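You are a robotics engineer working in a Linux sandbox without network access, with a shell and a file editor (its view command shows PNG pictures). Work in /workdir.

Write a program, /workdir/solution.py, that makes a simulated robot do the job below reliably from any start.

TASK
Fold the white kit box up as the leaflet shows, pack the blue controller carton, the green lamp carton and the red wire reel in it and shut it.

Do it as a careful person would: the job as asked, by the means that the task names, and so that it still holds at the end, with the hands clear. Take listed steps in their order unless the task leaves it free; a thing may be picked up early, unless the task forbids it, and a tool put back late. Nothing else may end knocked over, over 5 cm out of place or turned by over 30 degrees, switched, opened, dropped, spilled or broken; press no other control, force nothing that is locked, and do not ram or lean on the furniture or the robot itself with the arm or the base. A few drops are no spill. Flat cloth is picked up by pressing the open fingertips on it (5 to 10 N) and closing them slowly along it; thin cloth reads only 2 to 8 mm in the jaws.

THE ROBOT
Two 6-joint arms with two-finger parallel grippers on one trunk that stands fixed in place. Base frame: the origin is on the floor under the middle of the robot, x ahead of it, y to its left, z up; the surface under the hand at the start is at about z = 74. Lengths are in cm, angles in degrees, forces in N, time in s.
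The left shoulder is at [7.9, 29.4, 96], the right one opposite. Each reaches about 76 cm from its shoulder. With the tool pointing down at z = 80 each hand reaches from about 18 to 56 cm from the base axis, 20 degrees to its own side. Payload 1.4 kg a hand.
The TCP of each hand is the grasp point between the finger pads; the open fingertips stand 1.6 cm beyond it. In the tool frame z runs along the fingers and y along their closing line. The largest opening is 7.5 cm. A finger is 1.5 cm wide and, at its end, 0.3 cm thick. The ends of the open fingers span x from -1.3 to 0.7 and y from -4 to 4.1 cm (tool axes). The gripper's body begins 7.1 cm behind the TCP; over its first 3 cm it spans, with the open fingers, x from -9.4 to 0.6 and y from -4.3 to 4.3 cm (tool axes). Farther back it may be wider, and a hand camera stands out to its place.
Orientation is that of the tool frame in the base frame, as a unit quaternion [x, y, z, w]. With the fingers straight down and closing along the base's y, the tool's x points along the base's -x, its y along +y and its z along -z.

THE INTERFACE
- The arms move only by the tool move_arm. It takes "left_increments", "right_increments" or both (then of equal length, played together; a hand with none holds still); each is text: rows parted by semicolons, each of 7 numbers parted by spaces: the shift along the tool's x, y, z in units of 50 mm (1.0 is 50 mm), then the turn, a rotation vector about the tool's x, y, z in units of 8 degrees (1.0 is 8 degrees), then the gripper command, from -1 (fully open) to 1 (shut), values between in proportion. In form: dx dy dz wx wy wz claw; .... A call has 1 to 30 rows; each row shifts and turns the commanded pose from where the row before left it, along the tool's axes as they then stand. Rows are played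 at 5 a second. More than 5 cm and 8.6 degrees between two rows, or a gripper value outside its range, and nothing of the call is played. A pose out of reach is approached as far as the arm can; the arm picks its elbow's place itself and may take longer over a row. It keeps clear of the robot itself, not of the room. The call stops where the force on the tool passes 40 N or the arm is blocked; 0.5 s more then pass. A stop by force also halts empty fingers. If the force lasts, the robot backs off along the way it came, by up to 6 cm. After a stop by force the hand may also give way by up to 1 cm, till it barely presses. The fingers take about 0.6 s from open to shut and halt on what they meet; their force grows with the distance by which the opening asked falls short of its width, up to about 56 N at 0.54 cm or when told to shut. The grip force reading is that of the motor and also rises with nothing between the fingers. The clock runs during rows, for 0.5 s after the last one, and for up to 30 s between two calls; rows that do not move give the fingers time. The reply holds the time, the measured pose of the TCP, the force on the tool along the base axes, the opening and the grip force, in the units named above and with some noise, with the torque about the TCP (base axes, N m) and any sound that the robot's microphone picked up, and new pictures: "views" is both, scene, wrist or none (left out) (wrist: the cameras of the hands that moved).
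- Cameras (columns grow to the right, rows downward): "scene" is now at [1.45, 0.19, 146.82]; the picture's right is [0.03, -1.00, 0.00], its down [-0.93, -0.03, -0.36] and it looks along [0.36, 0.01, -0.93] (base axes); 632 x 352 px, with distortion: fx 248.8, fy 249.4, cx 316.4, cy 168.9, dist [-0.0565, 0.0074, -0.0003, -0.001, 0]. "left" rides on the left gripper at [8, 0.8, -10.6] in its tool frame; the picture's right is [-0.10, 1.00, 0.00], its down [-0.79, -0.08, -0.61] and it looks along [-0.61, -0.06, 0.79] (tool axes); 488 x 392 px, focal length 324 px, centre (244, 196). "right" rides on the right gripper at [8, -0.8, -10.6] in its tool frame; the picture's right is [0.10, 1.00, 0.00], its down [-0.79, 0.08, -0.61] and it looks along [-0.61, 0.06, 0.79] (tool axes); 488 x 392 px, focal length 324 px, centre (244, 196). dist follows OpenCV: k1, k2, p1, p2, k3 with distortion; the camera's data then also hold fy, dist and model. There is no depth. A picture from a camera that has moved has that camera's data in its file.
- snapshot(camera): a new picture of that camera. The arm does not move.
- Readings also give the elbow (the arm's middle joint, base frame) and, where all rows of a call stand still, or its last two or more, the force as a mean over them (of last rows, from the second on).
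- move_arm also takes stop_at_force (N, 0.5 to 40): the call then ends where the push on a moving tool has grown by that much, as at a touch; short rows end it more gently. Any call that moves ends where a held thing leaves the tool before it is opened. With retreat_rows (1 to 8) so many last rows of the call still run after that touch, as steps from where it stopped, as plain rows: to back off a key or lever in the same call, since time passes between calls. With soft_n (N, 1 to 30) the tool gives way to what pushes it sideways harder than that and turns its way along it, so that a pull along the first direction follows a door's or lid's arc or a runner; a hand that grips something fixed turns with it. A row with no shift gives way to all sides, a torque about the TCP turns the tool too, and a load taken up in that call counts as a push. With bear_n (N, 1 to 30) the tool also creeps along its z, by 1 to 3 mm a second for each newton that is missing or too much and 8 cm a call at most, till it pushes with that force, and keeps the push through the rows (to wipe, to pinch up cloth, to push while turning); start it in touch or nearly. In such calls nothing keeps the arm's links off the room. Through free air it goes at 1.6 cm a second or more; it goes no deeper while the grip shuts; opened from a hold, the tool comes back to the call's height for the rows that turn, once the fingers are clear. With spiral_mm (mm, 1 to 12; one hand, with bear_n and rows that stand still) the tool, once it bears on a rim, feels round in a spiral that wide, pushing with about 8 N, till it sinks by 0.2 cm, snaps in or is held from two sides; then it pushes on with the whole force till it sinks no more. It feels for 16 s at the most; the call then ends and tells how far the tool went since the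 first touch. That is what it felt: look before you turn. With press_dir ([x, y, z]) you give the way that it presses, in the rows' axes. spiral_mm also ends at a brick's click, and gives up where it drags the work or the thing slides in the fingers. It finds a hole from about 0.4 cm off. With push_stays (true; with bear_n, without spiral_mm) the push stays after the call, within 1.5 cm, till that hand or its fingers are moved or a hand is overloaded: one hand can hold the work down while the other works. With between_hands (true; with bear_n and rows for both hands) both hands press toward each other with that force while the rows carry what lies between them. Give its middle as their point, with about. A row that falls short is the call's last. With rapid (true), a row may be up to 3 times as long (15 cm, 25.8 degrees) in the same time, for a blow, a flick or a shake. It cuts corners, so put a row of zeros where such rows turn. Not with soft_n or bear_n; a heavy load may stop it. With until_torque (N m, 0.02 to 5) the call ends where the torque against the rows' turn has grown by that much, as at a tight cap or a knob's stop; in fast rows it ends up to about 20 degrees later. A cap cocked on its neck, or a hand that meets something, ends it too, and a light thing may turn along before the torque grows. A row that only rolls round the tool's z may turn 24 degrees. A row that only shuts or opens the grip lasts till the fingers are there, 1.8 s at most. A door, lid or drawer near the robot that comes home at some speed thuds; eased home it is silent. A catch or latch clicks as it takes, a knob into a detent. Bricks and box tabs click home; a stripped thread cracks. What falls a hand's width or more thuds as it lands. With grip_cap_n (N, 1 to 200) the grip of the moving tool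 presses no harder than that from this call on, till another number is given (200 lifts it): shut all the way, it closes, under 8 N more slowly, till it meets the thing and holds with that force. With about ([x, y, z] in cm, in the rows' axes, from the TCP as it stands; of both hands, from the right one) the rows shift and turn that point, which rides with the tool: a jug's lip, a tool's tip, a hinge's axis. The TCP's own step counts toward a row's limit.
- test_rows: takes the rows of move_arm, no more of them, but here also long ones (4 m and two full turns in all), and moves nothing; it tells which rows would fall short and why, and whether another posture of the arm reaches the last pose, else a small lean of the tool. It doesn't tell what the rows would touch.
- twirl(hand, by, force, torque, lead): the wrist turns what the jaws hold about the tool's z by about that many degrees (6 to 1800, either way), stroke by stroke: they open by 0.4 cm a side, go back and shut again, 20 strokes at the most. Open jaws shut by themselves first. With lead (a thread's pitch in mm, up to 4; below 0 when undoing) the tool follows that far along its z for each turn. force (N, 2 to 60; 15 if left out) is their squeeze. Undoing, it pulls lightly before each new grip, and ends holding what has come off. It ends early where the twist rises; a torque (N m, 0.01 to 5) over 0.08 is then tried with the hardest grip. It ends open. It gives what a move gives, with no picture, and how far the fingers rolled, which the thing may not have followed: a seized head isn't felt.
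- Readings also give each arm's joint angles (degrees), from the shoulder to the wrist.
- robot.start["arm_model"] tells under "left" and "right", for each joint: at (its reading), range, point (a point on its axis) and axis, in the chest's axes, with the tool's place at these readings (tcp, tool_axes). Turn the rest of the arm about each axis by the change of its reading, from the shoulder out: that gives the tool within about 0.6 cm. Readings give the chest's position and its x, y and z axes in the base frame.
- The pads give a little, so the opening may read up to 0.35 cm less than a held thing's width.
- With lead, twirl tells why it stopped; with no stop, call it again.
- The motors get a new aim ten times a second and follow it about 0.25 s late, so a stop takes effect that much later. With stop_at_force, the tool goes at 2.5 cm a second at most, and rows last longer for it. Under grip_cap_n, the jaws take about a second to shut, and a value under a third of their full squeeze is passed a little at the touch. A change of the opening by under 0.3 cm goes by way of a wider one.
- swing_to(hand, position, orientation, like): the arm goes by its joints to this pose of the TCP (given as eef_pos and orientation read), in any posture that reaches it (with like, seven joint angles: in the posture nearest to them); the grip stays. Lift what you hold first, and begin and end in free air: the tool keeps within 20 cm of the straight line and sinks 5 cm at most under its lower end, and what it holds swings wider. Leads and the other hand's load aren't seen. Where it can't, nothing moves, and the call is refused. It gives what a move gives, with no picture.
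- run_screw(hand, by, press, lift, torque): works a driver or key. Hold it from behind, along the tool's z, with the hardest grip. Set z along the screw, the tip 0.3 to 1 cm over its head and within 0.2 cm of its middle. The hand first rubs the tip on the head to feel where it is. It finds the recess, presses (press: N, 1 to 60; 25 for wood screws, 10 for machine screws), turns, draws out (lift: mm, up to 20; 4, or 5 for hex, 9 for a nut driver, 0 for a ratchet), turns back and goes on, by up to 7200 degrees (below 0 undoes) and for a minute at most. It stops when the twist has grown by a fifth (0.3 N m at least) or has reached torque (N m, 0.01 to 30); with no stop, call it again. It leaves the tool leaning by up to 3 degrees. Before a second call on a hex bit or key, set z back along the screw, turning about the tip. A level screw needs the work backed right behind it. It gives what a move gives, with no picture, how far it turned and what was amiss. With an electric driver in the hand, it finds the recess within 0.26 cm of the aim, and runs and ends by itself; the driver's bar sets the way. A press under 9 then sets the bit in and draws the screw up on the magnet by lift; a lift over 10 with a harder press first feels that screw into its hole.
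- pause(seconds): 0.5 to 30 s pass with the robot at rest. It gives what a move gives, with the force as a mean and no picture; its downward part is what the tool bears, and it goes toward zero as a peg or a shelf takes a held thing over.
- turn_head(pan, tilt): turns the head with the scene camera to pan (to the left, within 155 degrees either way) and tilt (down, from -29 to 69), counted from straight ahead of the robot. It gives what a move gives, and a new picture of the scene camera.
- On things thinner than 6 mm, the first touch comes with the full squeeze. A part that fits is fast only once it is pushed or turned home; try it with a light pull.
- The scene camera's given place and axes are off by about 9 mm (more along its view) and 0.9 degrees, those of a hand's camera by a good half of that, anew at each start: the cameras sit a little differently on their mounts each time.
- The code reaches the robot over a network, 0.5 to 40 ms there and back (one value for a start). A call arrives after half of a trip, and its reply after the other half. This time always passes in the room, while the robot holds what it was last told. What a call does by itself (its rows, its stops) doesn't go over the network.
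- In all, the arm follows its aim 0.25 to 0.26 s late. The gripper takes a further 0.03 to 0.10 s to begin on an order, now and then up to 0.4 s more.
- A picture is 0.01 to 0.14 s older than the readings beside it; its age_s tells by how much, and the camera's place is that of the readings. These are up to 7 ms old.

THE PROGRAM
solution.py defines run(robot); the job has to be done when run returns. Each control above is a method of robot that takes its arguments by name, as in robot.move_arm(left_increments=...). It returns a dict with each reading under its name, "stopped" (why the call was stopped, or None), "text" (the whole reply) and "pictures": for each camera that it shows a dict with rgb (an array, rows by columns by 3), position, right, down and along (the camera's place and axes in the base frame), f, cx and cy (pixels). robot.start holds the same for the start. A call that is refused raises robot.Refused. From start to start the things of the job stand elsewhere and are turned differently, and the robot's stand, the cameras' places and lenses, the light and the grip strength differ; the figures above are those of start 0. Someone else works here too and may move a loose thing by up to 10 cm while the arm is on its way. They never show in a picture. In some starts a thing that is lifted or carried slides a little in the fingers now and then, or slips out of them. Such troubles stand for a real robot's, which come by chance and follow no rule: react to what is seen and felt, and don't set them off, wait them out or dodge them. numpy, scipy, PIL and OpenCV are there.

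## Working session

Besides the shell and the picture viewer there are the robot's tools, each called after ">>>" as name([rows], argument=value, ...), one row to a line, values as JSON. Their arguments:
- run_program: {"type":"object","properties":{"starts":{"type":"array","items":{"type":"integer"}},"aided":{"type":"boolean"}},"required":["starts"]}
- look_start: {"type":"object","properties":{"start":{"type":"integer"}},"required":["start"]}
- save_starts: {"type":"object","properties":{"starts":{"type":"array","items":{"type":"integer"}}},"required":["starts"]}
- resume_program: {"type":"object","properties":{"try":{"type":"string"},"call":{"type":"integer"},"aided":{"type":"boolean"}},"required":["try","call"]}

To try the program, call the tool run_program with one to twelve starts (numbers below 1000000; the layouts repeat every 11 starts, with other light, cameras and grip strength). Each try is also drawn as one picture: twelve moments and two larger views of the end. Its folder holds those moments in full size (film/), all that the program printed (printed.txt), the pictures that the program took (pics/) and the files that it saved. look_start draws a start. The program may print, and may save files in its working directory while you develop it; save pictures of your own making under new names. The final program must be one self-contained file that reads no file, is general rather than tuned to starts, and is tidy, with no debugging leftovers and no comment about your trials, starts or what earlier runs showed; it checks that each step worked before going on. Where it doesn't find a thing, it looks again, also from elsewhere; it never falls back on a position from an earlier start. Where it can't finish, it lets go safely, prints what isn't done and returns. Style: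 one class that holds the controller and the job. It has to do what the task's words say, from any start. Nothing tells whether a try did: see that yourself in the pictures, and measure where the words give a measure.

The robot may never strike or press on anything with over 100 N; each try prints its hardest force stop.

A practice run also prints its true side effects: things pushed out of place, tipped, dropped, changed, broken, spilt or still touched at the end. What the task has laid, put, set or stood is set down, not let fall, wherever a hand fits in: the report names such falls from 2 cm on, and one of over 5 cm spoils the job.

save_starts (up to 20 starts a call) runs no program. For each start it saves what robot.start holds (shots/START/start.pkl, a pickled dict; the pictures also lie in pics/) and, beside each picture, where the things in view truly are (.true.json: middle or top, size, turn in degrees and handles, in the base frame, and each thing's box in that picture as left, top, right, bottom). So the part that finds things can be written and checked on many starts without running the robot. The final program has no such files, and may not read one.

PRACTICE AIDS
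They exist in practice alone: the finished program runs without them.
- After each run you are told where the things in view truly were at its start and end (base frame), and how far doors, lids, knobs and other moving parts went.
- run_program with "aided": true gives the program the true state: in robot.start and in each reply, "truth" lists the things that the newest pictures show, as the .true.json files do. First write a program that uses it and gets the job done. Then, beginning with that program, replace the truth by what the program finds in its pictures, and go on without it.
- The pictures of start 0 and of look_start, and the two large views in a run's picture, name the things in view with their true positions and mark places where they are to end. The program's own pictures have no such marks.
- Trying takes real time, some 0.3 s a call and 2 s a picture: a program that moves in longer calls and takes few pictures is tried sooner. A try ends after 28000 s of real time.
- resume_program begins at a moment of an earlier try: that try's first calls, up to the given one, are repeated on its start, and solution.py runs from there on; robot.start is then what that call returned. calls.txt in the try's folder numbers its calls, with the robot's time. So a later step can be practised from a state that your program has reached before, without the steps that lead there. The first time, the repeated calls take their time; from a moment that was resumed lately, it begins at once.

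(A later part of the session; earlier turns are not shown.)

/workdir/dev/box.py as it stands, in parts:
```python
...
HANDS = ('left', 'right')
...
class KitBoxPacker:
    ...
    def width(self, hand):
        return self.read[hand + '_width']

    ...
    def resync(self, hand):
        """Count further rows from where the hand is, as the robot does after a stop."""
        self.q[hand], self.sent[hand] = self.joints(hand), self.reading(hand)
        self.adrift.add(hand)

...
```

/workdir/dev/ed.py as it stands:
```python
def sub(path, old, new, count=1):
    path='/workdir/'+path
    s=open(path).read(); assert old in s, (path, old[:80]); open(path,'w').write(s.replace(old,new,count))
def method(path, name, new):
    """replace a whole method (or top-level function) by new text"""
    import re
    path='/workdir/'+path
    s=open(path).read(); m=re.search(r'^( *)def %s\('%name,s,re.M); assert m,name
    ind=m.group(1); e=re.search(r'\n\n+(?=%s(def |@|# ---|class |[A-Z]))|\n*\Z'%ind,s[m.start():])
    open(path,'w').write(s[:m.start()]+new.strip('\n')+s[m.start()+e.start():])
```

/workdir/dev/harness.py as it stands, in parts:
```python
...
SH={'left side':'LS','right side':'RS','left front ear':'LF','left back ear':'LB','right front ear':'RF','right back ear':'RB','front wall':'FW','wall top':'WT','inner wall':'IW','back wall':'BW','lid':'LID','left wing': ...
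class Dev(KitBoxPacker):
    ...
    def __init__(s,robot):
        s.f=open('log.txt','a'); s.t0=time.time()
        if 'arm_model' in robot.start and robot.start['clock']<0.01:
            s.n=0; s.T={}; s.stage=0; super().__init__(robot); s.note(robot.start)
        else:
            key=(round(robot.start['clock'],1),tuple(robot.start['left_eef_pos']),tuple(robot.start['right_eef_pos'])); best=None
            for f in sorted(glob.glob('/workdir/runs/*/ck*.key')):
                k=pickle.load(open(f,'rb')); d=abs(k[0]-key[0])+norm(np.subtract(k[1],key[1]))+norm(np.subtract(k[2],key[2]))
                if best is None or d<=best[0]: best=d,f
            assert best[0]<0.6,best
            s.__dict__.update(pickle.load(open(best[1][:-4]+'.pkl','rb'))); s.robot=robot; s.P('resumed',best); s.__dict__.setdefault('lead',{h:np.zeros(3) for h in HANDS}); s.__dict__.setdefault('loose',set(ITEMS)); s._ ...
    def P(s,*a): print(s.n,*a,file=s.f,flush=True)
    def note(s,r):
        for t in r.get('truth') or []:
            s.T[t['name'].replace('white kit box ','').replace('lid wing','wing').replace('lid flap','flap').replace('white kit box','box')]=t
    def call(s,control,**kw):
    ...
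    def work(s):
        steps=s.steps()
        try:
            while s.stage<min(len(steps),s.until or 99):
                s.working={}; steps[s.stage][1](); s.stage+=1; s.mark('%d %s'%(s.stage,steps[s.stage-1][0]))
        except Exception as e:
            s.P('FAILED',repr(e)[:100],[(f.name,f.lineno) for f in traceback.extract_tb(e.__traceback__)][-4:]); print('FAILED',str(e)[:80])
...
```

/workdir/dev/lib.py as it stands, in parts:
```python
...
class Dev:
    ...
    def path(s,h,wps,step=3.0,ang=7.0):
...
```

```bash
cd /workdir; python3 - <<'E'
import sys; sys.path.insert(0,'dev')
from ed import *
sub('dev/harness.py',"            assert best[0]<0.6,best\n","            forced=best[0]>=0.6\n            if forced: best=99,s.ckpt\n")
sub('dev/harness.py',"s.bend={k:v*(abs(v)>3.9) for k,v in s.bend.items()}\n","s.bend={k:v*(abs(v)>3.9) for k,v in s.bend.items()}\n            if forced:\n                s.read.update(robot.start); s.note(robot.start)\n                for h in HANDS: s.resync(h); s.jaws[h]=s.width(h)\n")
E
ls runs/089_start95/ck*.key | tail -2; sed -n 900,906p runs/089_start95/calls.txt | cut -c1-100
cat > solution.py <<'E'
import sys; sys.path.insert(0,'/workdir/dev')
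from harness import *
Dev.ckpt='/workdir/runs/089_start95/ck0889.key'
def run(robot):
    s=Dev(robot); s.verbose=True; s.watch=list(SH); s.work()
E
```

```text
runs/089_start95/ck0866.key
runs/089_start95/ck0889.key
900 1418.8 s move_arm
901 1420.5 s move_arm
902 1423.6 s move_arm
903 1424.4 s swing_to
904 1424.4 s snapshot
905 1424.9 s snapshot
906 1426.4 s pause
```

>>> resume_program(try="089_start95", call=903, aided=true)

```text
start 95: the program ran to its end; ended at 1612 s after 120 calls; force stops 0; side effects: none; picture: runs/090_start95/film.png
truly, at the start (base frame, cm): white kit box middle [49.0, -3.1, 74.1], turned -178.0 degrees; blue controller carton middle [34.0, 22.0, 74.9], turned 58.0 degrees; white kit box inside top [49.0, -3.2, 74.3], turned -178.0 degrees; green lamp carton middle [30.5, -11.0, 74.9], turned 61.0 degrees; red wire reel middle [38.3, -33.2, 74.9], turned 127.0 degrees; white kit box right lid wing middle [39.4, -21.6, 74.1], turned to 0.0 degrees (shut 90.0, open 0.0); white kit box right back ear middle [38.1, -12.6, 74.1], turned to 0.0 degrees (shut 90.0, open 0.0); white kit box right front ear middle [37.6, 5.9, 74.1], turned to -0.0 degrees (shut 90.0, open 0.0); white kit box right side middle [37.8, -3.4, 74.1], turned to -0.0 degrees (shut 90.0, open 0.0); white kit box lid middle [49.5, -21.0, 74.1], turned to -0.0 degrees (shut 90.0, open 0.0); white kit box back wall middle [49.3, -12.3, 74.1], turned to -0.0 degrees (shut 90.0, open 0.0); white kit box lid flap middle [49.7, -29.2, 74.1], turned to 0.0 degrees (shut 90.0, open 0.0); white kit box front wall middle [48.8, 6.1, 74.1], turned to -0.0 degrees (shut 90.0, open 0.0); white kit box wall top middle [48.7, 9.0, 74.1], turned to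 -0.0 degrees (shut 90.0, open 0.0); white kit box inner wall middle [48.6, 11.9, 74.1], turned to -0.0 degrees (shut 90.0, open 0.0); white kit box left lid wing middle [59.6, -21.0, 74.1], turned to 0.0 degrees (shut 90.0, open 0.0)
truly, at the end (base frame, cm): white kit box middle [36.7, 1.9, 74.1], turned 180.0 degrees; blue controller carton middle [40.5, 1.5, 75.2], turned -91.0 degrees; white kit box inside top [36.7, 1.7, 74.3], turned 180.0 degrees; green lamp carton middle [33.6, 4.2, 75.2], turned 0.0 degrees; red wire reel middle [33.5, -0.6, 75.2], turned -137.0 degrees; white kit box wall top middle [36.7, 8.3, 79.3], turned to 82.7 degrees (shut 90.0, open 0.0); white kit box front wall middle [36.7, 8.6, 76.7], turned to 89.5 degrees (shut 90.0, open 0.0); white kit box inner wall middle [36.7, 7.9, 76.8], turned to 96.5 degrees (shut 90.0, open 0.0); white kit box lid flap middle [36.7, 7.4, 76.5], turned to 84.6 degrees (shut 90.0, open 0.0); white kit box back wall middle [36.7, -4.8, 76.7], turned to 87.7 degrees (shut 90.0, open 0.0); white kit box right back ear middle [30.9, -4.4, 76.7], turned to 89.8 degrees (shut 90.0, open 0.0); white kit box left back ear middle [42.5, -4.4, 76.7], turned to 89.5 degrees (shut 90.0, open 0.0); white kit box lid middle [36.7, 1.2, 78.9], turned to 95.1 degrees (shut 90.0, open 0.0); white kit box right side middle [28.1, 1.9, 76.7], turned to 89.7 degrees (shut 90.0, open 0.0); white kit box left side middle [45.4, 1.9, 76.7], turned to 90.0 degrees (shut 90.0, open 0.0); white kit box left lid wing middle [44.9, 1.4, 77.0], turned to 89.5 degrees (shut 90.0, open 0.0)
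truly, parts that move: white kit box right lid wing turns from 90 (shut) to 0 (open) degrees: 0 at the start, 0 to 163.2 on the way, 92.3 at the end; white kit box right back ear turns from 90 (shut) to 0 (open) degrees: 0 at the start, -30.3 to 158.7 on the way, 89.8 at the end; white kit box right front ear turns from 90 (shut) to 0 (open) degrees: -0 at the start, -30.4 to 159.2 on the way, 89.6 at the end; white kit box right side turns from 90 (shut) to 0 (open) degrees: -0 at the start, -0 to 147.5 on the way, 89.7 at the end; white kit box lid turns from 90 (shut) to 0 (open) degrees: -0 at the start, -5.5 to 95.1 on the way, 95.1 at the end; white kit box back wall turns from 90 (shut) to 0 (open) degrees: -0 at the start, -2 to 90.5 on the way, 87.7 at the end; white kit box lid flap turns from 90 (shut) to 0 (open) degrees: 0 at the start, 0 to 121.7 on the way, 84.6 at the end; white kit box front wall turns from 90 (shut) to 0 (open) degrees: -0 at the start, -2.2 to 91.3 on the way, 89.5 at the end
```

```bash
cd /workdir; cat src/a_head.py
```

```text
"""Fold the white kit box, pack the two cartons and the reel, and shut the lid.

Lengths are in cm, angles in degrees, forces in N. A pose is the place of the point between the
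fingertips together with the tool's axes. The box frame has its origin on the table under the
middle of the floor, x toward the right side and y toward the lid.
"""
import re
from collections import namedtuple
from contextlib import suppress
from itertools import product
from types import SimpleNamespace

import cv2
import numpy as np
from scipy.ndimage import gaussian_filter, map_coordinates
from scipy.optimize import least_squares
from scipy.spatial.transform import Rotation

X, Y, Z = np.eye(3)
TABLE = 74.0
STAND = 17.2  # the grippers stay ahead of this x, clear of the robot's own stand

HANDS = ('left', 'right')
SIDE = {'left': 1, 'right': -1}
OTHER = {'left': 'right', 'right': 'left'}
JOINTS = [0, 1, 3, 4, 5, 6]  # the readings that belong to real joints
STIFFNESS = np.array([300, 210, 210, 15, 15.5, 10.5])  # N m / rad
TIP = 1.6  # from the TCP to the fingertips
OPEN = 7.5
# Likely size of an arm's errors: joint offsets, place and turn of its base and of its camera.
ARM_ERRORS = np.repeat([2.0, 0.9, 1.0, 0.5, 0.4], [6, 3, 3, 3, 3])
HEAD_ERRORS = np.repeat([0.8, 0.6], 3)

CARD = 0.3
SLOT = (2.9, 6.55, -6.12, -5.67)  # the floor's slots: x from, x to (on both sides), y from, y to
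BLUE, GREEN, REEL = 'blue controller carton', 'green lamp carton', 'red wire reel'
ITEMS = {BLUE: (7.6, 5.2), GREEN: (7.0, 3.8), REEL: (4.8, 4.8)}
ITEM_HEIGHT = 1.8
# Where the items go, from the middle of the inside; y counts toward the end that the reel goes to.
PLACES = {BLUE: (-4.1, 0), GREEN: (3.1, -2.5), REEL: (3.4, 2.5)}

FLEX = 0.08  # cm / N that the fingertips give way sideways beyond what the joints tell
CREASE_MOMENT = 18.0  # N cm
# Poses of the box (x, y, yaw) in which the hands reach the panels that are worked on.
LID_TO_RIGHT = np.array([37.0, 3.0, -180.0])
LID_TO_ROBOT = np.array([50.0, 0.0, 90.0])
PACKING = np.array([35.5, 1.5, -180.0])

# The panels that are lifted from the table: the middle of the crease, the panel's length, where
# the box is held meanwhile, the angle to bend it to and the least angle that it has to keep.
Fold = namedtuple('Fold', 'hinge length hold peak enough')
FOLDS = {'left side': Fold((-8.65, 0), 5.15, (1.5, 0), 162, 84),
         'right side': Fold((8.65, 0), 5.15, (-1.5, 0), 162, 84),
         'front wall': Fold((0, -6.65), 5.1, None, None, None),
         'inner wall': Fold((2.8, -12.45), 4.85, None, None, None),
         'flap': Fold((0, 24), 4.2, (0, 15.5), 103, 50),
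         'left wing': Fold((-8.25, 18.7), 4.25, (1, 18), 170, 89),
         'right wing': Fold((8.25, 18.7), 4.25, (-1, 18), 170, 89)}


class Trouble(Exception):
    """A step cannot be carried out."""


def vec(*values):
    return np.array(values, float)


def norm(v):
    return np.linalg.norm(v)


def unit(v):
    return np.asarray(v, float) / norm(v)


def sin(angle):
    return np.sin(np.radians(angle))


def cos(angle):
    return np.cos(np.radians(angle))


def wrap(angle):
    return (angle + 180) % 360 - 180


def heading(v):
    return np.degrees(np.arctan2(v[1], v[0]))


def level(angle):
    """The horizontal direction with this heading."""
    return vec(cos(angle), sin(angle), 0)


def raised(out, angle):
    """The horizontal direction `out`, lifted by an angle."""
    return cos(angle) * out + sin(angle) * Z


def turn(axis, angle):
    x, y, z = unit(axis)
    skew = np.array([[0, -z, y], [z, 0, -x], [-y, x, 0]])
    return np.eye(3) + sin(angle) * skew + (1 - cos(angle)) * skew @ skew


def to_rotvec(R):
    return np.degrees(Rotation.from_matrix(R).as_rotvec())


def from_rotvec(w):
    return turn(w, norm(w)) if np.any(w) else np.eye(3)


def tool(camera, toward=X, lean=0):
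    """Axes of a tool that points down, its camera on one side, its wrist leaning one way."""
    x = level(heading(camera))
    return turn(np.cross(Z, toward), lean) @ np.stack([x, np.cross(x, Z), -Z], 1)


def forward(arm, q):
    """Pose of an arm at these joint angles, with a point and the axis of each joint."""
    R, t, points, axes = np.eye(3), np.zeros(3), [], []
    for point, axis, angle in zip(arm.point, arm.axis, q - arm.at):
        points.append(R @ point + t)
        axes.append(R @ axis)
        step = turn(axis, angle)
        t = t + R @ (point - step @ point)
        R = R @ step
    return R @ arm.tip + t, R @ arm.axes, np.array(points), np.array(axes)


def jacobian(tip, points, axes):
    return np.vstack([np.cross(axes, tip - points).T, axes.T])


def inverse(arm, p, R, q, slack=0.3):
    """Joint angles near q that give this pose, the tool's axes within `slack` degrees; or None."""
    weight = np.repeat([1.0, 0.1 / np.radians(slack)], 3)
    last = np.inf
    for _ in range(40):
        tip, axes, *joints = forward(arm, q)
        miss = np.r_[p - tip, np.radians(to_rotvec(R @ axes.T))] * weight
        if norm(miss) < 0.01 or abs(last - norm(miss)) < 0.01 * norm(miss):
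            break
        last = norm(miss)
        J = jacobian(tip, *joints) * weight[:, None]
        J *= np.where(J.T @ miss > 0, q < arm.high, q > arm.low)
        step = np.degrees(np.linalg.solve(J.T @ J + 0.3 * np.eye(6), J.T @ miss))
        q = np.clip(q + step * min(1, 20 / abs(step).max()), arm.low, arm.high)
    return q if norm(miss) < 0.1 else None


def with_errors(arm, errors):
    """The arm as it really is, given its errors in the order of ARM_ERRORS."""
    R, base = from_rotvec(errors[9:12]), arm.point[0]
    shift = base + errors[6:9] - R @ base
    return SimpleNamespace(
        at=arm.at - errors[:6], low=arm.low, high=arm.high, point=arm.point @ R.T + shift,
        axis=arm.axis @ R.T, tip=R @ arm.tip + shift, axes=R @ arm.axes,
        eye=arm.eye + errors[12:15], eye_axes=from_rotvec(errors[15:18]) @ arm.eye_axes)


def camera_of(picture):
    axes = np.array([picture['right'], picture['down'], picture['along']]).T
    lens = np.array([[picture['f'], 0, picture['cx'] - 0.5],
                     [0, picture.get('fy', picture['f']), picture['cy'] - 0.5], [0, 0, 1]])
    return SimpleNamespace(
        rgb=np.asarray(picture['rgb'], np.float32), p=vec(*picture['position']), lens=lens,
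        R=Rotation.from_matrix(axes).as_matrix(), dist=vec(*picture.get('dist', [0] * 5)))


def placed(view, p, R):
    return SimpleNamespace(**{**vars(view), 'p': p, 'R': R})


def nudged(view, change):
    return placed(view, view.p + change[:3], from_rotvec(change[3:]) @ view.R)


def project(view, points):
    local = (points - view.p) @ view.R
    x, y = np.moveaxis(local[..., :2] / np.maximum(local[..., 2:], 0.5), -1, 0)
    k1, k2, p1, p2, k3 = view.dist
    r2 = np.minimum(x * x + y * y, 3)
    k = 1 + r2 * (k1 + r2 * (k2 + r2 * k3))
    bent = np.stack([x * k + 2 * p1 * x * y + p2 * (r2 + 2 * x * x),
                     y * k + 2 * p2 * x * y + p1 * (r2 + 2 * y * y)], -1)
    return bent * np.diag(view.lens)[:2] + view.lens[:2, 2]


def rays(view, pixels):
    """Directions through these pixels, one unit long along the camera's axis."""
    flat = cv2.undistortPoints(np.asarray(pixels, float).reshape(-1, 1, 2), view.lens, view.dist)
    return np.c_[flat[:, 0], np.ones(len(flat))] @ view.R.T


def on_plane(view, pixels, z):
    d = rays(view, pixels)
    return view.p + d * (z - view.p[2]) / np.minimum(d[:, 2:], -0.01)


def grid(x0, x1, y0, y1, z, step):
    x, y = np.meshgrid(np.arange(x0, x1, step), np.arange(y0, y1, step), indexing='ij')
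    return np.stack([x, y, np.full_like(x, z)], -1)


def resample(view, image, points, border=0):
    pixels = project(view, points).astype(np.float32)
    return cv2.remap(image, pixels, None, cv2.INTER_LINEAR, borderValue=border)


def rest_after(peak):
    """The angle that a crease springs back to."""
    return max(0.0, 0.667 * (peak - 17.7))


def blank_panels():
    """Each panel of the flat blank: parent, a point of its crease, its way out, its outline."""
    def whole(*half):
        return list(half) + [(-x, y) for x, y in half[::-1]]

    def ear(way, end):
        return [(x, way * y) for x, y in
                ((8.95, 6.3), (13.6, 6.3), (13.6, 10.15), (12.6, end), (8.95, end))]

    panels = {
        'floor': (None, None, None, whole((8.65, -6.65), (8.65, 6.65))),
        'front wall': ('floor', -6.65 * Y, -Y, whole((8.78, -6.65), (8.78, -11.75))),
        'wall top': ('front wall', -11.75 * Y, -Y, whole((8.35, -11.75), (8.35, -12.45))),
        'inner wall': ('wall top', -12.45 * Y, -Y, whole((8.35, -12.45), (8.1, -17.3))),
        'back wall': ('floor', 6.65 * Y, Y, whole((8.65, 6.65), (8.65, 11.75))),
        'lid': ('back wall', 11.75 * Y, Y, whole((8.25, 11.75), (8.25, 24))),
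        'flap': ('lid', 24 * Y, Y, whole((7.68, 24), (6.52, 28.2)))}
    right_half = {
        'side': ('floor', 8.65 * X, X, [(8.65, -6.3), (13.8, -6.3), (13.8, 6.3), (8.65, 6.3)]),
        'front ear': ('side', -6.3 * Y, -Y, ear(-1, 12.25)),
        'back ear': ('side', 6.3 * Y, Y, ear(1, 12.1)),
        'wing': ('lid', 8.25 * X, X, [(8.25, 12.3), (9.1, 12.5), (9.9, 13.07), (10.9, 14.2),
                                      (11.95, 15.95), (12.5, 17.05), (12.5, 21.6), (8.25, 23.25)]),
        'tab': ('inner wall', -17.3 * Y, -Y,
                [(3.05, -17.3), (6.47, -17.3), (6.4, -17.6), (3.12, -17.6)])}
    for side, flip in (('right ', vec(1, 1, 1)), ('left ', vec(-1, 1, 1))):
        for name, (parent, crease, out, outline) in right_half.items():
            parent = side + parent if parent == 'side' else parent
            panels[side + name] = (parent, crease * flip, out * flip, outline * flip[:2])
    return panels


def blank_edges(panels):
    """The bounding planes of each panel, and points along all edges of both its faces."""
    x0, x1, y0, y1 = SLOT
    slots = [vec((s * x0, y0), (s * x1, y0), (s * x1, y1), (s * x0, y1)) for s in (1, -1)]
    planes, samples = [], []
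    for index, (parent, _, _, outline) in enumerate(panels.values()):
        corners = np.array(outline)
        normals = np.array([unit((y, -x, 0)) for x, y in np.roll(corners, -1, 0) - corners])
        normals *= np.sign(((corners - corners.mean(0)) * normals[:, :2]).sum(1))[:, None]
        planes.append((np.vstack([normals, Z, -Z]),
                       np.r_[(corners * normals[:, :2]).sum(1), CARD / 2, CARD / 2]))
        for loop in [corners] + ([] if parent else slots):
            for a, b in zip(loop, np.roll(loop, -1, 0)):
                count = max(1, int(norm(b - a) / 0.35))
                samples += [(index, *(a + (b - a) * (k + 0.5) / count), z, *unit(b - a), 0)
                            for k in range(count) for z in (CARD / 2, -CARD / 2)]
    samples = np.array(samples)
    return planes, samples[:, 0].astype(int), samples[:, 1:4], samples[:, 4:]


PANELS = blank_panels()
NAMES = list(PANELS)
CREASES = [name for name in NAMES if name != 'floor' and not name.endswith('tab')]
PLANES, EDGE_PANEL, EDGE_POINT, EDGE_WAY = blank_edges(PANELS)


def panel_frames(box, bend):
    """Rotations and shifts that take the flat panels to a box at (x, y, yaw) with these bends."""
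    frames = {'floor': (turn(Z, box[2]), vec(box[0], box[1], TABLE + CARD / 2))}
    for name in NAMES[1:]:
        parent, crease, out, _ = PANELS[name]
        R, t = frames[parent]
        step = turn((out[1], -out[0], 0), bend.get(name, 0))
        frames[name] = R @ step, t + R @ (crease - step @ crease)
    return tuple(np.array(part) for part in zip(*frames.values()))


def edge_points(frames, which, ahead=0.0):
    panel, flat = EDGE_PANEL[which], EDGE_POINT[which] + ahead * EDGE_WAY[which]
    return np.einsum('nij,nj->ni', frames[0][panel], flat) + frames[1][panel]


def cast(frames, origin, directions):
    """How far each ray goes till it meets the box, and whether it meets a face turned up there."""
    depth, lit = np.full(len(directions), 1e4), np.zeros(len(directions), bool)
    for index, (R, t, (normals, offsets)) in enumerate(zip(*frames, PLANES)):
        start, way = (origin - t) @ R, directions @ R
        slope = way @ normals.T + 1e-12
        reach = (offsets - normals @ start) / slope
        entries = np.where(slope < 0, reach, -1e4)
        entry, plane = entries.max(1), entries.argmax(1)
        hit = (entry < np.where(slope > 0, reach, 1e4).min(1)) & (entry < depth) & (entry > 0)
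        face = (plane >= len(offsets) - 2) & (normals[plane] @ R[2] > 0.6)
        if index == 0:
            x, y, _ = (start + entry[:, None] * way).T
            face &= ~((SLOT[0] < abs(x)) & (abs(x) < SLOT[1]) & (SLOT[2] < y) & (y < SLOT[3]))
        depth[hit], lit[hit] = entry[hit], face[hit]
    return depth, lit


def visible_edges(frames, view, which):
    """Those of the edge points that the view should show, with their pixels and outward normals.

    An edge is of kind 0 where a bright face ends, of kind 1 where a steep one stands out on the table.
    """
    points = edge_points(frames, which)
    pixels, depth = project(view, points), (points - view.p) @ view.R[:, 2]
    keep = (depth > 3) & (pixels > 4).all(1) & (pixels < vec(*view.mask.shape[::-1]) - 5).all(1)
    keep[keep] = view.mask[pixels[keep, 1].astype(int), pixels[keep, 0].astype(int)] == 0
    which, pixels, depth, high = which[keep], pixels[keep], depth[keep], points[keep, 2] > TABLE + 1
    if not len(which):
        return which, pixels, pixels, which
    way = project(view, edge_points(frames, which, 0.05)) - pixels
    normals = way[:, ::-1] * [1, -1] / (np.linalg.norm(way, axis=1, keepdims=True) + 1e-9)
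    probes = pixels + vec(0.2, 1.3, -0.2, -1.3)[:, None, None] * normals
    far, lit = (part.reshape(4, -1) for part in cast(frames, view.p, rays(view, probes)))
    kind = (high & ~lit.any(0)).astype(int)
    inside = np.where(kind, far < 1e3, lit)
    keep = (inside[0] == inside[1]) & (inside[2] == inside[3]) & (inside[0] != inside[2])
    keep &= abs(np.minimum(far[0], far[2]) - depth) < 0.4
    normals[inside[0]] *= -1
    return which[keep], pixels[keep], normals[keep], kind[keep]


def find_edges(view, pixels, normals, kind, reach):
    """How far along each normal the edge really lies, in pixels, and how clear it is (0 to 1)."""
    steps = np.arange(-np.ceil(reach) - 2, np.ceil(reach) + 2.1, 0.5)
    line = pixels[:, None] + steps[:, None] * normals[:, None]
    aside = 1.5 * normals[:, None, ::-1] * [1, -1]
    layer = np.broadcast_to(kind, (len(steps), len(kind)))
    profile = np.mean([map_coordinates(view.card, (layer, *(line + k * aside).T[::-1]), order=1,
                                       mode='nearest').T for k in (-1, 0, 1)], 0)
    inside, outside, drop = profile[:, :-8], profile[:, 8:], profile[:, 2:-6] - profile[:, 6:-2]
    steps, line, rows = steps[4:-4], line[:, 4:-4], np.arange(len(pixels))
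    contrast = np.clip((inside - outside) / (abs(inside) + abs(outside) + 8), 0, 1)
    score = contrast ** 2 * np.sqrt(np.maximum(drop, 0)) * np.exp(-0.5 * (steps / reach) ** 2)
    score *= map_coordinates(view.mask, line.T[::-1], order=0, cval=1).T == 0
    best = np.clip(score.argmax(1), 1, len(steps) - 2)
    for _ in range(3):
        climb = np.argmax([drop[rows, best + k] + 1e-6 * (k == 0) for k in (-1, 0, 1)], 0) - 1
        best = np.clip(best + climb, 1, len(steps) - 2)
    a, b, c = (drop[rows, best + k] for k in (-1, 0, 1))
    shift = steps[best] + 0.25 * np.clip((c - a) / np.maximum(2 * b - a - c, 1e-3), -1, 1)
    return shift, np.where(score.max(1) > 0.3, contrast[rows, best], 0)
```

```bash
cd /workdir; sed -n 1,302p src/c_vision.py
```

```text
    # ---------------------------------------------------------------- pictures

    def view(self, name):
        """A new picture, with the camera at its calibrated place and the robot masked out."""
        if name != 'scene':
            self.call('pause', seconds=0.5)
        view = camera_of(self.call('snapshot', camera=name)['pictures'][name])
        view.name, view.given = name, (view.p, view.R)
        view.q = None if name == 'scene' else self.joints(name)
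        view.p, view.R = self.camera_pose(view, self.arm, self.head)
        view.mask = self.robot_mask(view)
        if name not in self.colours:
            self.colours[name] = self.learn_colours(view)
        self.colour(view, *self.colours[name])
        return view

    @staticmethod
    def colour(view, wood, card):
        blueness = view.rgb[..., 2] - wood[2] / wood[0] * view.rgb[..., 0]
        darkness = 0.5 * np.maximum(0.8 * wood[0] - view.rgb[..., 0], 0)
        view.card = gaussian_filter([blueness, blueness + darkness], (0, 0.6, 0.6))
        view.balanced = view.rgb / card

    def camera_pose(self, view, arms, head):
        p, R = view.given
        if view.name == 'scene':
            return p + head[:3], from_rotvec(head[3:]) @ R
        nominal, arm = self.nominal[view.name], arms[view.name]
        (read, read_axes), (true, true_axes) = forward(nominal, view.q)[:2], forward(arm, view.q)[:2]
        axes = R @ nominal.eye_axes.T
        tip = true + (p - axes @ nominal.eye - read)
        axes = true_axes @ read_axes.T @ axes
        return tip + axes @ arm.eye, axes @ arm.eye_axes

    def robot_mask(self, view):
        mask = np.zeros(view.rgb.shape[:2], np.uint8)
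        for hand in HANDS:
            tip, R, joints, _ = forward(self.arm[hand], self.joints(hand))
            own, half = view.name == hand, self.width(hand) / 2
            margin = 0.35 if hand in self.tips else 1.0
            margin += 0 if own else 0.4
            solids = [[(x, y, z) for x in (1, -9.6) for y in (-6.5, 6.5) for z in (-8.3, -13)]]
            sections = ((margin, -0.5, 0.25), (-4, -4.2, 1.0), (-8.7, -9.4, 2.6))
            for way in (1, -1):
                solids += [[(x, way * (half + y), z) for z, fin, thick in pair
                            for x in (0.6 + margin, fin - margin) for y in (-margin, thick + margin)]
                           for pair in (sections[:2], sections[1:])]
            solids = [tip + np.array(solid) @ R.T for solid in solids]
            if not own:
                ball = np.vstack([np.eye(3), -np.eye(3)])
                wrist = tip - 16 * R[:, 2]
                for a, b, radius in ((wrist, tip + R @ self.arm[hand].eye, 3.2),
                                     (wrist, joints[4], 6.5), (joints[4], joints[3], 7),
                                     (joints[3], joints[2], 8), (joints[2], joints[1], 8)):
                    solids.append(np.vstack([a + radius * ball, b + radius * ball]))
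            for solid in solids:
                if ((solid - view.p) @ view.R[:, 2] > 3).any():
                    outline = cv2.convexHull(project(view, solid).astype(np.int32))
                    cv2.fillConvexPoly(mask, outline, 1)
        return mask

    @staticmethod
    def learn_colours(view):
        """The colours that this camera gives to the wood and to the white card."""
        table = grid(28, 62, -35, 35, TABLE, 0.4)
        colours = resample(view, view.rgb, table)[resample(view, view.mask, table, 1) == 0]
        colours = colours[colours[:, 0] > 40]
        if len(colours) < 200:
            raise Trouble(f'the {view.name} camera does not see the table')
        ratio = colours[:, 2] / colours[:, 0]
        split = np.mean(np.percentile(ratio, [5, 92]))
        return np.median(colours[ratio < split], 0), np.median(colours[ratio >= split], 0)

    def cardness(self, view, points):
        """From -1 for wood to 1 for card at these points, and 0 where the view cannot tell."""
        wood, card = self.colours[view.name]
        colours = resample(view, view.balanced, points)
        ratio, low = colours[..., 2] / (colours[..., 0] + 1e-3), wood[2] / wood[0] * card[0] / card[2]
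        score = np.clip(2 * (ratio - low) / (1 - low) - 1, -1, 1)
        seen = (resample(view, view.mask, points, 1) == 0) & (colours[..., 0] > 0.15)
        return (score * seen * np.where(score > 0, np.minimum(colours[..., 0] / 0.6, 1), 1)).astype(np.float32)

    # ---------------------------------------------------------------- the box

    def search_box(self, view, turns, bend):
        """Score and pose of the best match of the box's silhouette, turned by any of these angles."""
        step, reach = 0.5, 32
        x, y, yaw = self.box
        around = grid(x - reach, x + reach + 0.1, y - reach, y + reach + 0.1, TABLE, step)
        depth, _ = cast(panel_frames(self.box, bend), view.p, around.reshape(-1, 3) - view.p)
        shape = (depth < 2).reshape(around.shape[:2]).astype(np.float32)
        template = 2.5 * shape - 1.5 * cv2.dilate(shape, np.ones((11, 11)))
        seen = self.cardness(view, grid(15 - reach, 70 + reach, -40 - reach, 40 + reach, TABLE, step))
        matches = []
        for angle in turns:
            spin = cv2.getRotationMatrix2D((reach / step, reach / step), float(angle), 1)
            scores = cv2.matchTemplate(seen, cv2.warpAffine(template, spin, shape.shape), cv2.TM_CCORR)
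            _, score, _, (column, row) = cv2.minMaxLoc(scores)
            matches.append((score, 15 + row * step, -40 + column * step, wrap(yaw + angle)))
        return max(matches)[0], vec(*max(matches)[1:])

    @staticmethod
    def fit(views, box, bend, spread, reach):
        """Fit the box's edges to the views.

        The unknowns are the box's x, y and yaw, the bends, and a shift and a turn of each camera.
        `spread` is how far each may stray, `reach` how far off an edge is first looked for.
        """
        first = 3 + len(CREASES)
        prior = np.r_[box, [bend[name] for name in CREASES], np.zeros(6 * len(views))]
        state, free = prior.copy(), np.flatnonzero(spread)
        pull = np.diag(spread[free] ** -2.0)

        def unpack(x):
            cameras = [nudged(view, change) for view, change in zip(views, x[first:].reshape(-1, 6))]
            return panel_frames(x[:3], dict(zip(CREASES, x[3:first]))), cameras

        def misses(x):
            frames, cameras = unpack(x)
            return np.concatenate([((project(camera, edge_points(frames, which)) - target) * normals).sum(1)
                                   for camera, (which, target, normals, *_) in zip(cameras, matches)])

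        for span in np.r_[np.geomspace(reach, 0.2, int(3 + 2 * np.sqrt(reach))), 0.2]:
            frames, cameras = unpack(state)
            matches = []
            for camera in cameras:
                which, pixels, normals, kind = visible_edges(frames, camera, np.arange(len(EDGE_POINT)))
                window = max(2, span * camera.lens[0, 0] / norm(camera.p - frames[1][0]))
                shift, clear = find_edges(camera, pixels, normals, kind, window)
                matches.append((which, pixels + shift[:, None] * normals, normals, clear,
                                np.full(len(which), window)))
            which, _, _, clear, window = (np.concatenate(part) for part in zip(*matches))
            miss = misses(state)
            J = np.stack([misses(state + 0.01 * np.eye(len(state))[k]) - miss for k in free], 1) / 0.01
            for share in (0.6, 0.4, 0.25, 0.18):
                scale = np.maximum(share * window, 0.7)
                weight = clear / (1 + (miss / scale) ** 2) ** 2 / (2 * scale) ** 2
                knowledge = J.T @ (J * weight[:, None])
                change = -np.linalg.solve(knowledge + pull,
                                          J.T @ (weight * miss) + pull @ (state - prior)[free])
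                state[free] += change
                miss = miss + J @ change
        good = (clear > 0.25) & (abs(miss) < 1.5)
        return SimpleNamespace(
            box=state[:3], bend=dict(zip(CREASES, state[3:first])), cameras=unpack(state)[1],
            knowledge=knowledge, good=good, panel=EDGE_PANEL[which],
            share=good.sum() / (len(good) + 10))

    def sight_blank(self, view, slack):
        """Locate a camera against the flat blank, for the calibration; None if that fails."""
        spread = np.r_[np.zeros(3 + len(CREASES)), np.repeat([slack, 2 * slack], 3)]
        for reach in (2 * slack, slack, 3 * slack):
            fit = self.fit([view], self.box, self.bend, spread, reach)
            if fit.share > 0.7 and fit.good.sum() > 100:
                camera, R = fit.cameras[0], turn(Z, self.box[2])
                noise = np.linalg.inv(fit.knowledge + 1e-3 * np.eye(6)) + np.diag(np.repeat([0.05, 0.15], 3) ** 2)
                return SimpleNamespace(
                    name=view.name, given=view.given, q=view.q, p=(camera.p - self.at(0, 0, 0)) @ R,
                    R=R.T @ camera.R, weight=np.linalg.cholesky(np.linalg.inv(noise)).T)
        return None

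    def find_tips(self, hand, views):
        """The directions, in the hand camera's axes, in which it sees its two open fingertips."""
        brightest = cv2.GaussianBlur(np.max([view.rgb.mean(2) for view in views], 0), (0, 0), 0.7)
        camera = placed(views[0], self.nominal[hand].eye, self.nominal[hand].eye_axes)
        found = []
        for way in (1, -1):
            tip = vec(0.48, way * 3.98, 0)
            left, top = project(camera, tip).astype(int) - 45
            window = brightest[top:top + 100, left:left + 90]
            dark, light = np.percentile(window, [2, 60])
            _, labels = cv2.connectedComponents((window < (dark + light) / 2).astype(np.uint8))
            rows, columns = np.nonzero(np.isin(labels, labels[-1]) & (labels > 0))
            if light > 2.2 * dark and len(rows) and rows.min() > 0:
                pixel = left + columns[rows <= rows.min() + 2].mean(), top + rows.min()
                found.append((tip, rays(camera, [pixel])[0] @ camera.R))
        return found

    def calibrate(self):
        """Work out the errors of the arms and cameras from pictures of the flat blank."""
        stations = ((0, 6, 15, 0, 0), (-6, 9, 8, 0, 35), (5, 5, 10, -70, 0), (-4, 0, 9, 30, -10),
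                    (3, 8, 11, -125, 5), (2, -3, 8, 0, 22), (-8, 4, 12, -35, 12))
        before = self.look(moved=2).box
        sightings = [self.sight_blank(self.view('scene'), 1.0)]
        for hand in HANDS:
            side, shoulder = SIDE[hand], self.arm[hand].point[0] * [1, 1, 0] + TABLE * Z
            middle = self.at(0, 3, 0) - shoulder
            middle = shoulder + middle * min(1, 44 / norm(middle))
            views = []
            for x, y, z, roll, lean in stations:
                goal = middle + (x, side * y, z), tool(level(180 + side * roll), side * Y, lean), OPEN
                if self.reachable(hand, [goal]) and goal[0][0] < self.leaflet - 14:
                    self.travel({hand: goal}, height=8)
                    views.append(self.view(hand))
            self.retire(hand)
            found = [self.sight_blank(view, 0.8 if self.sightings else 1.8) for view in views]
            if sum(sighting is not None for sighting in found) < 3:
                raise Trouble(f'the {hand} camera does not make out the blank')
            sightings += found
            self.tips[hand] = self.find_tips(hand, views)
        change = self.look(moved=1).box - before
        if norm(change[:2]) > 0.5 or abs(wrap(change[2])) > 1.5:
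            raise Trouble('the blank has moved')
        self.sightings.append((before, [sighting for sighting in sightings if sighting]))
        self.adjust()

    def adjust(self):
        """Choose the errors, and the places of the blank, that fit all sightings best."""
        spread = np.r_[ARM_ERRORS, ARM_ERRORS, HEAD_ERRORS, [5, 5, 8] * len(self.sightings)]

        def unpack(x):
            x = x * spread
            arms = {hand: with_errors(self.nominal[hand], errors)
                    for hand, errors in zip(HANDS, x[:36].reshape(2, 18))}
            boxes = [box + change for (box, _), change in zip(self.sightings, x[42:].reshape(-1, 3))]
            return arms, x[36:42], boxes

        def misses(x):
            arms, head, boxes = unpack(x)
            parts = [x]
            for box, (_, sightings) in zip(boxes, self.sightings):
                origin, axes = vec(*box[:2], TABLE), turn(Z, box[2])
                for seen in sightings:
                    p, R = self.camera_pose(seen, arms, head)
                    miss = np.r_[p - origin - axes @ seen.p, to_rotvec(R @ (axes @ seen.R).T)]
                    parts.append(seen.weight @ miss)
            for hand, arm in arms.items():
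                for tip, direction in self.tips[hand]:
                    local = (tip - arm.eye) @ arm.eye_axes
                    parts.append((local - local[2] * direction)[:2] / 0.04)
            return np.concatenate(parts)

        best = least_squares(misses, np.zeros(len(spread)), loss='soft_l1', f_scale=2.5, max_nfev=25).x
        self.arm, self.head, boxes = unpack(best)
        self.box = boxes[-1]

    def at(self, x, y, z):
        """A point of the box frame in the base frame."""
        return vec(*self.box[:2], TABLE) + self.way(vec(x, y, z))

    def way(self, direction):
        return turn(Z, self.box[2]) @ direction

    def best_bend(self, views, name):
        """That angle of a crease for which the views show the most edges on and around its panels."""
        moving = {name}
        for panel, (parent, *_) in PANELS.items():
            if parent in moving:
                moving.add(panel)
        own = np.isin(EDGE_PANEL, [NAMES.index(panel) for panel in moving])
        points = edge_points(panel_frames(self.box, {**self.bend, name: 45}), np.arange(len(EDGE_POINT)))
        which = np.flatnonzero(own | (np.linalg.norm(points - points[own].mean(0), axis=1) < 9))

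        def evidence(angle):
            frames = panel_frames(self.box, {**self.bend, name: angle})
            total = 2 * np.exp(-0.5 * ((angle - self.bend[name]) / 8) ** 2)
            for view in views:
                _, *edges = visible_edges(frames, view, which)
                window = max(1.5, 0.35 * view.lens[0, 0] / norm(view.p - frames[1][0]))
                shift, clear = find_edges(view, *edges, window)
                total += (clear * np.exp(-0.5 * (shift / window) ** 2) - 0.15).sum()
            return total

        return max(np.arange(*self.working[name], 3.0), key=evidence)

    def look(self, *cameras, moved=0.5):
        """Find the box anew, and the bends of the creases being worked on.

        `moved` is how far the box is likely to have gone.
        """
        views = [self.view(name) for name in (*cameras, 'scene')]

        def refit(loose, moved):
            bends = [6 if name in loose else 2 * (self.bend[name] != 0) for name in CREASES]
            spread = np.r_[moved, moved, 4 * moved, bends]
            for view in views:
                spread = np.r_[spread, np.repeat([0.03, 0.02] if view.name == 'scene' else [0.1, 0.25], 3)]
            return self.fit(views, self.box, self.bend, spread, 1.5 * moved + 0.3)

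        fit = refit((), moved)
        if fit.share < 0.55:
            _, self.box = self.search_box(views[-1], range(-45, 46, 3), self.bend)
            fit = max(fit, refit((), 1.0), key=lambda result: result.share)
        self.box = fit.box
        if self.working:
            for name in list(self.working) * min(2, len(self.working)):
                self.bend[name] = self.best_bend(fit.cameras, name)
            fit = refit(self.working, 0.3)
        if fit.share < 0.4:
            raise Trouble('the box is not to be seen as expected')
        self.box = fit.box
        self.bend = {name: angle * (abs(angle) > 3) for name, angle in fit.bend.items()}
        return fit

    # ---------------------------------------------------------------- the room and the items

    def survey(self):
        """Find the blank, the table's front edge and the leaflet."""
        self.travel({hand: (vec(30, 38 * SIDE[hand], TABLE + 19), tool(-X), OPEN) for hand in HANDS},
                    height=19)
        for tilt in (60, 54, 66):
            self.call('turn_head', pan=0, tilt=tilt)
```

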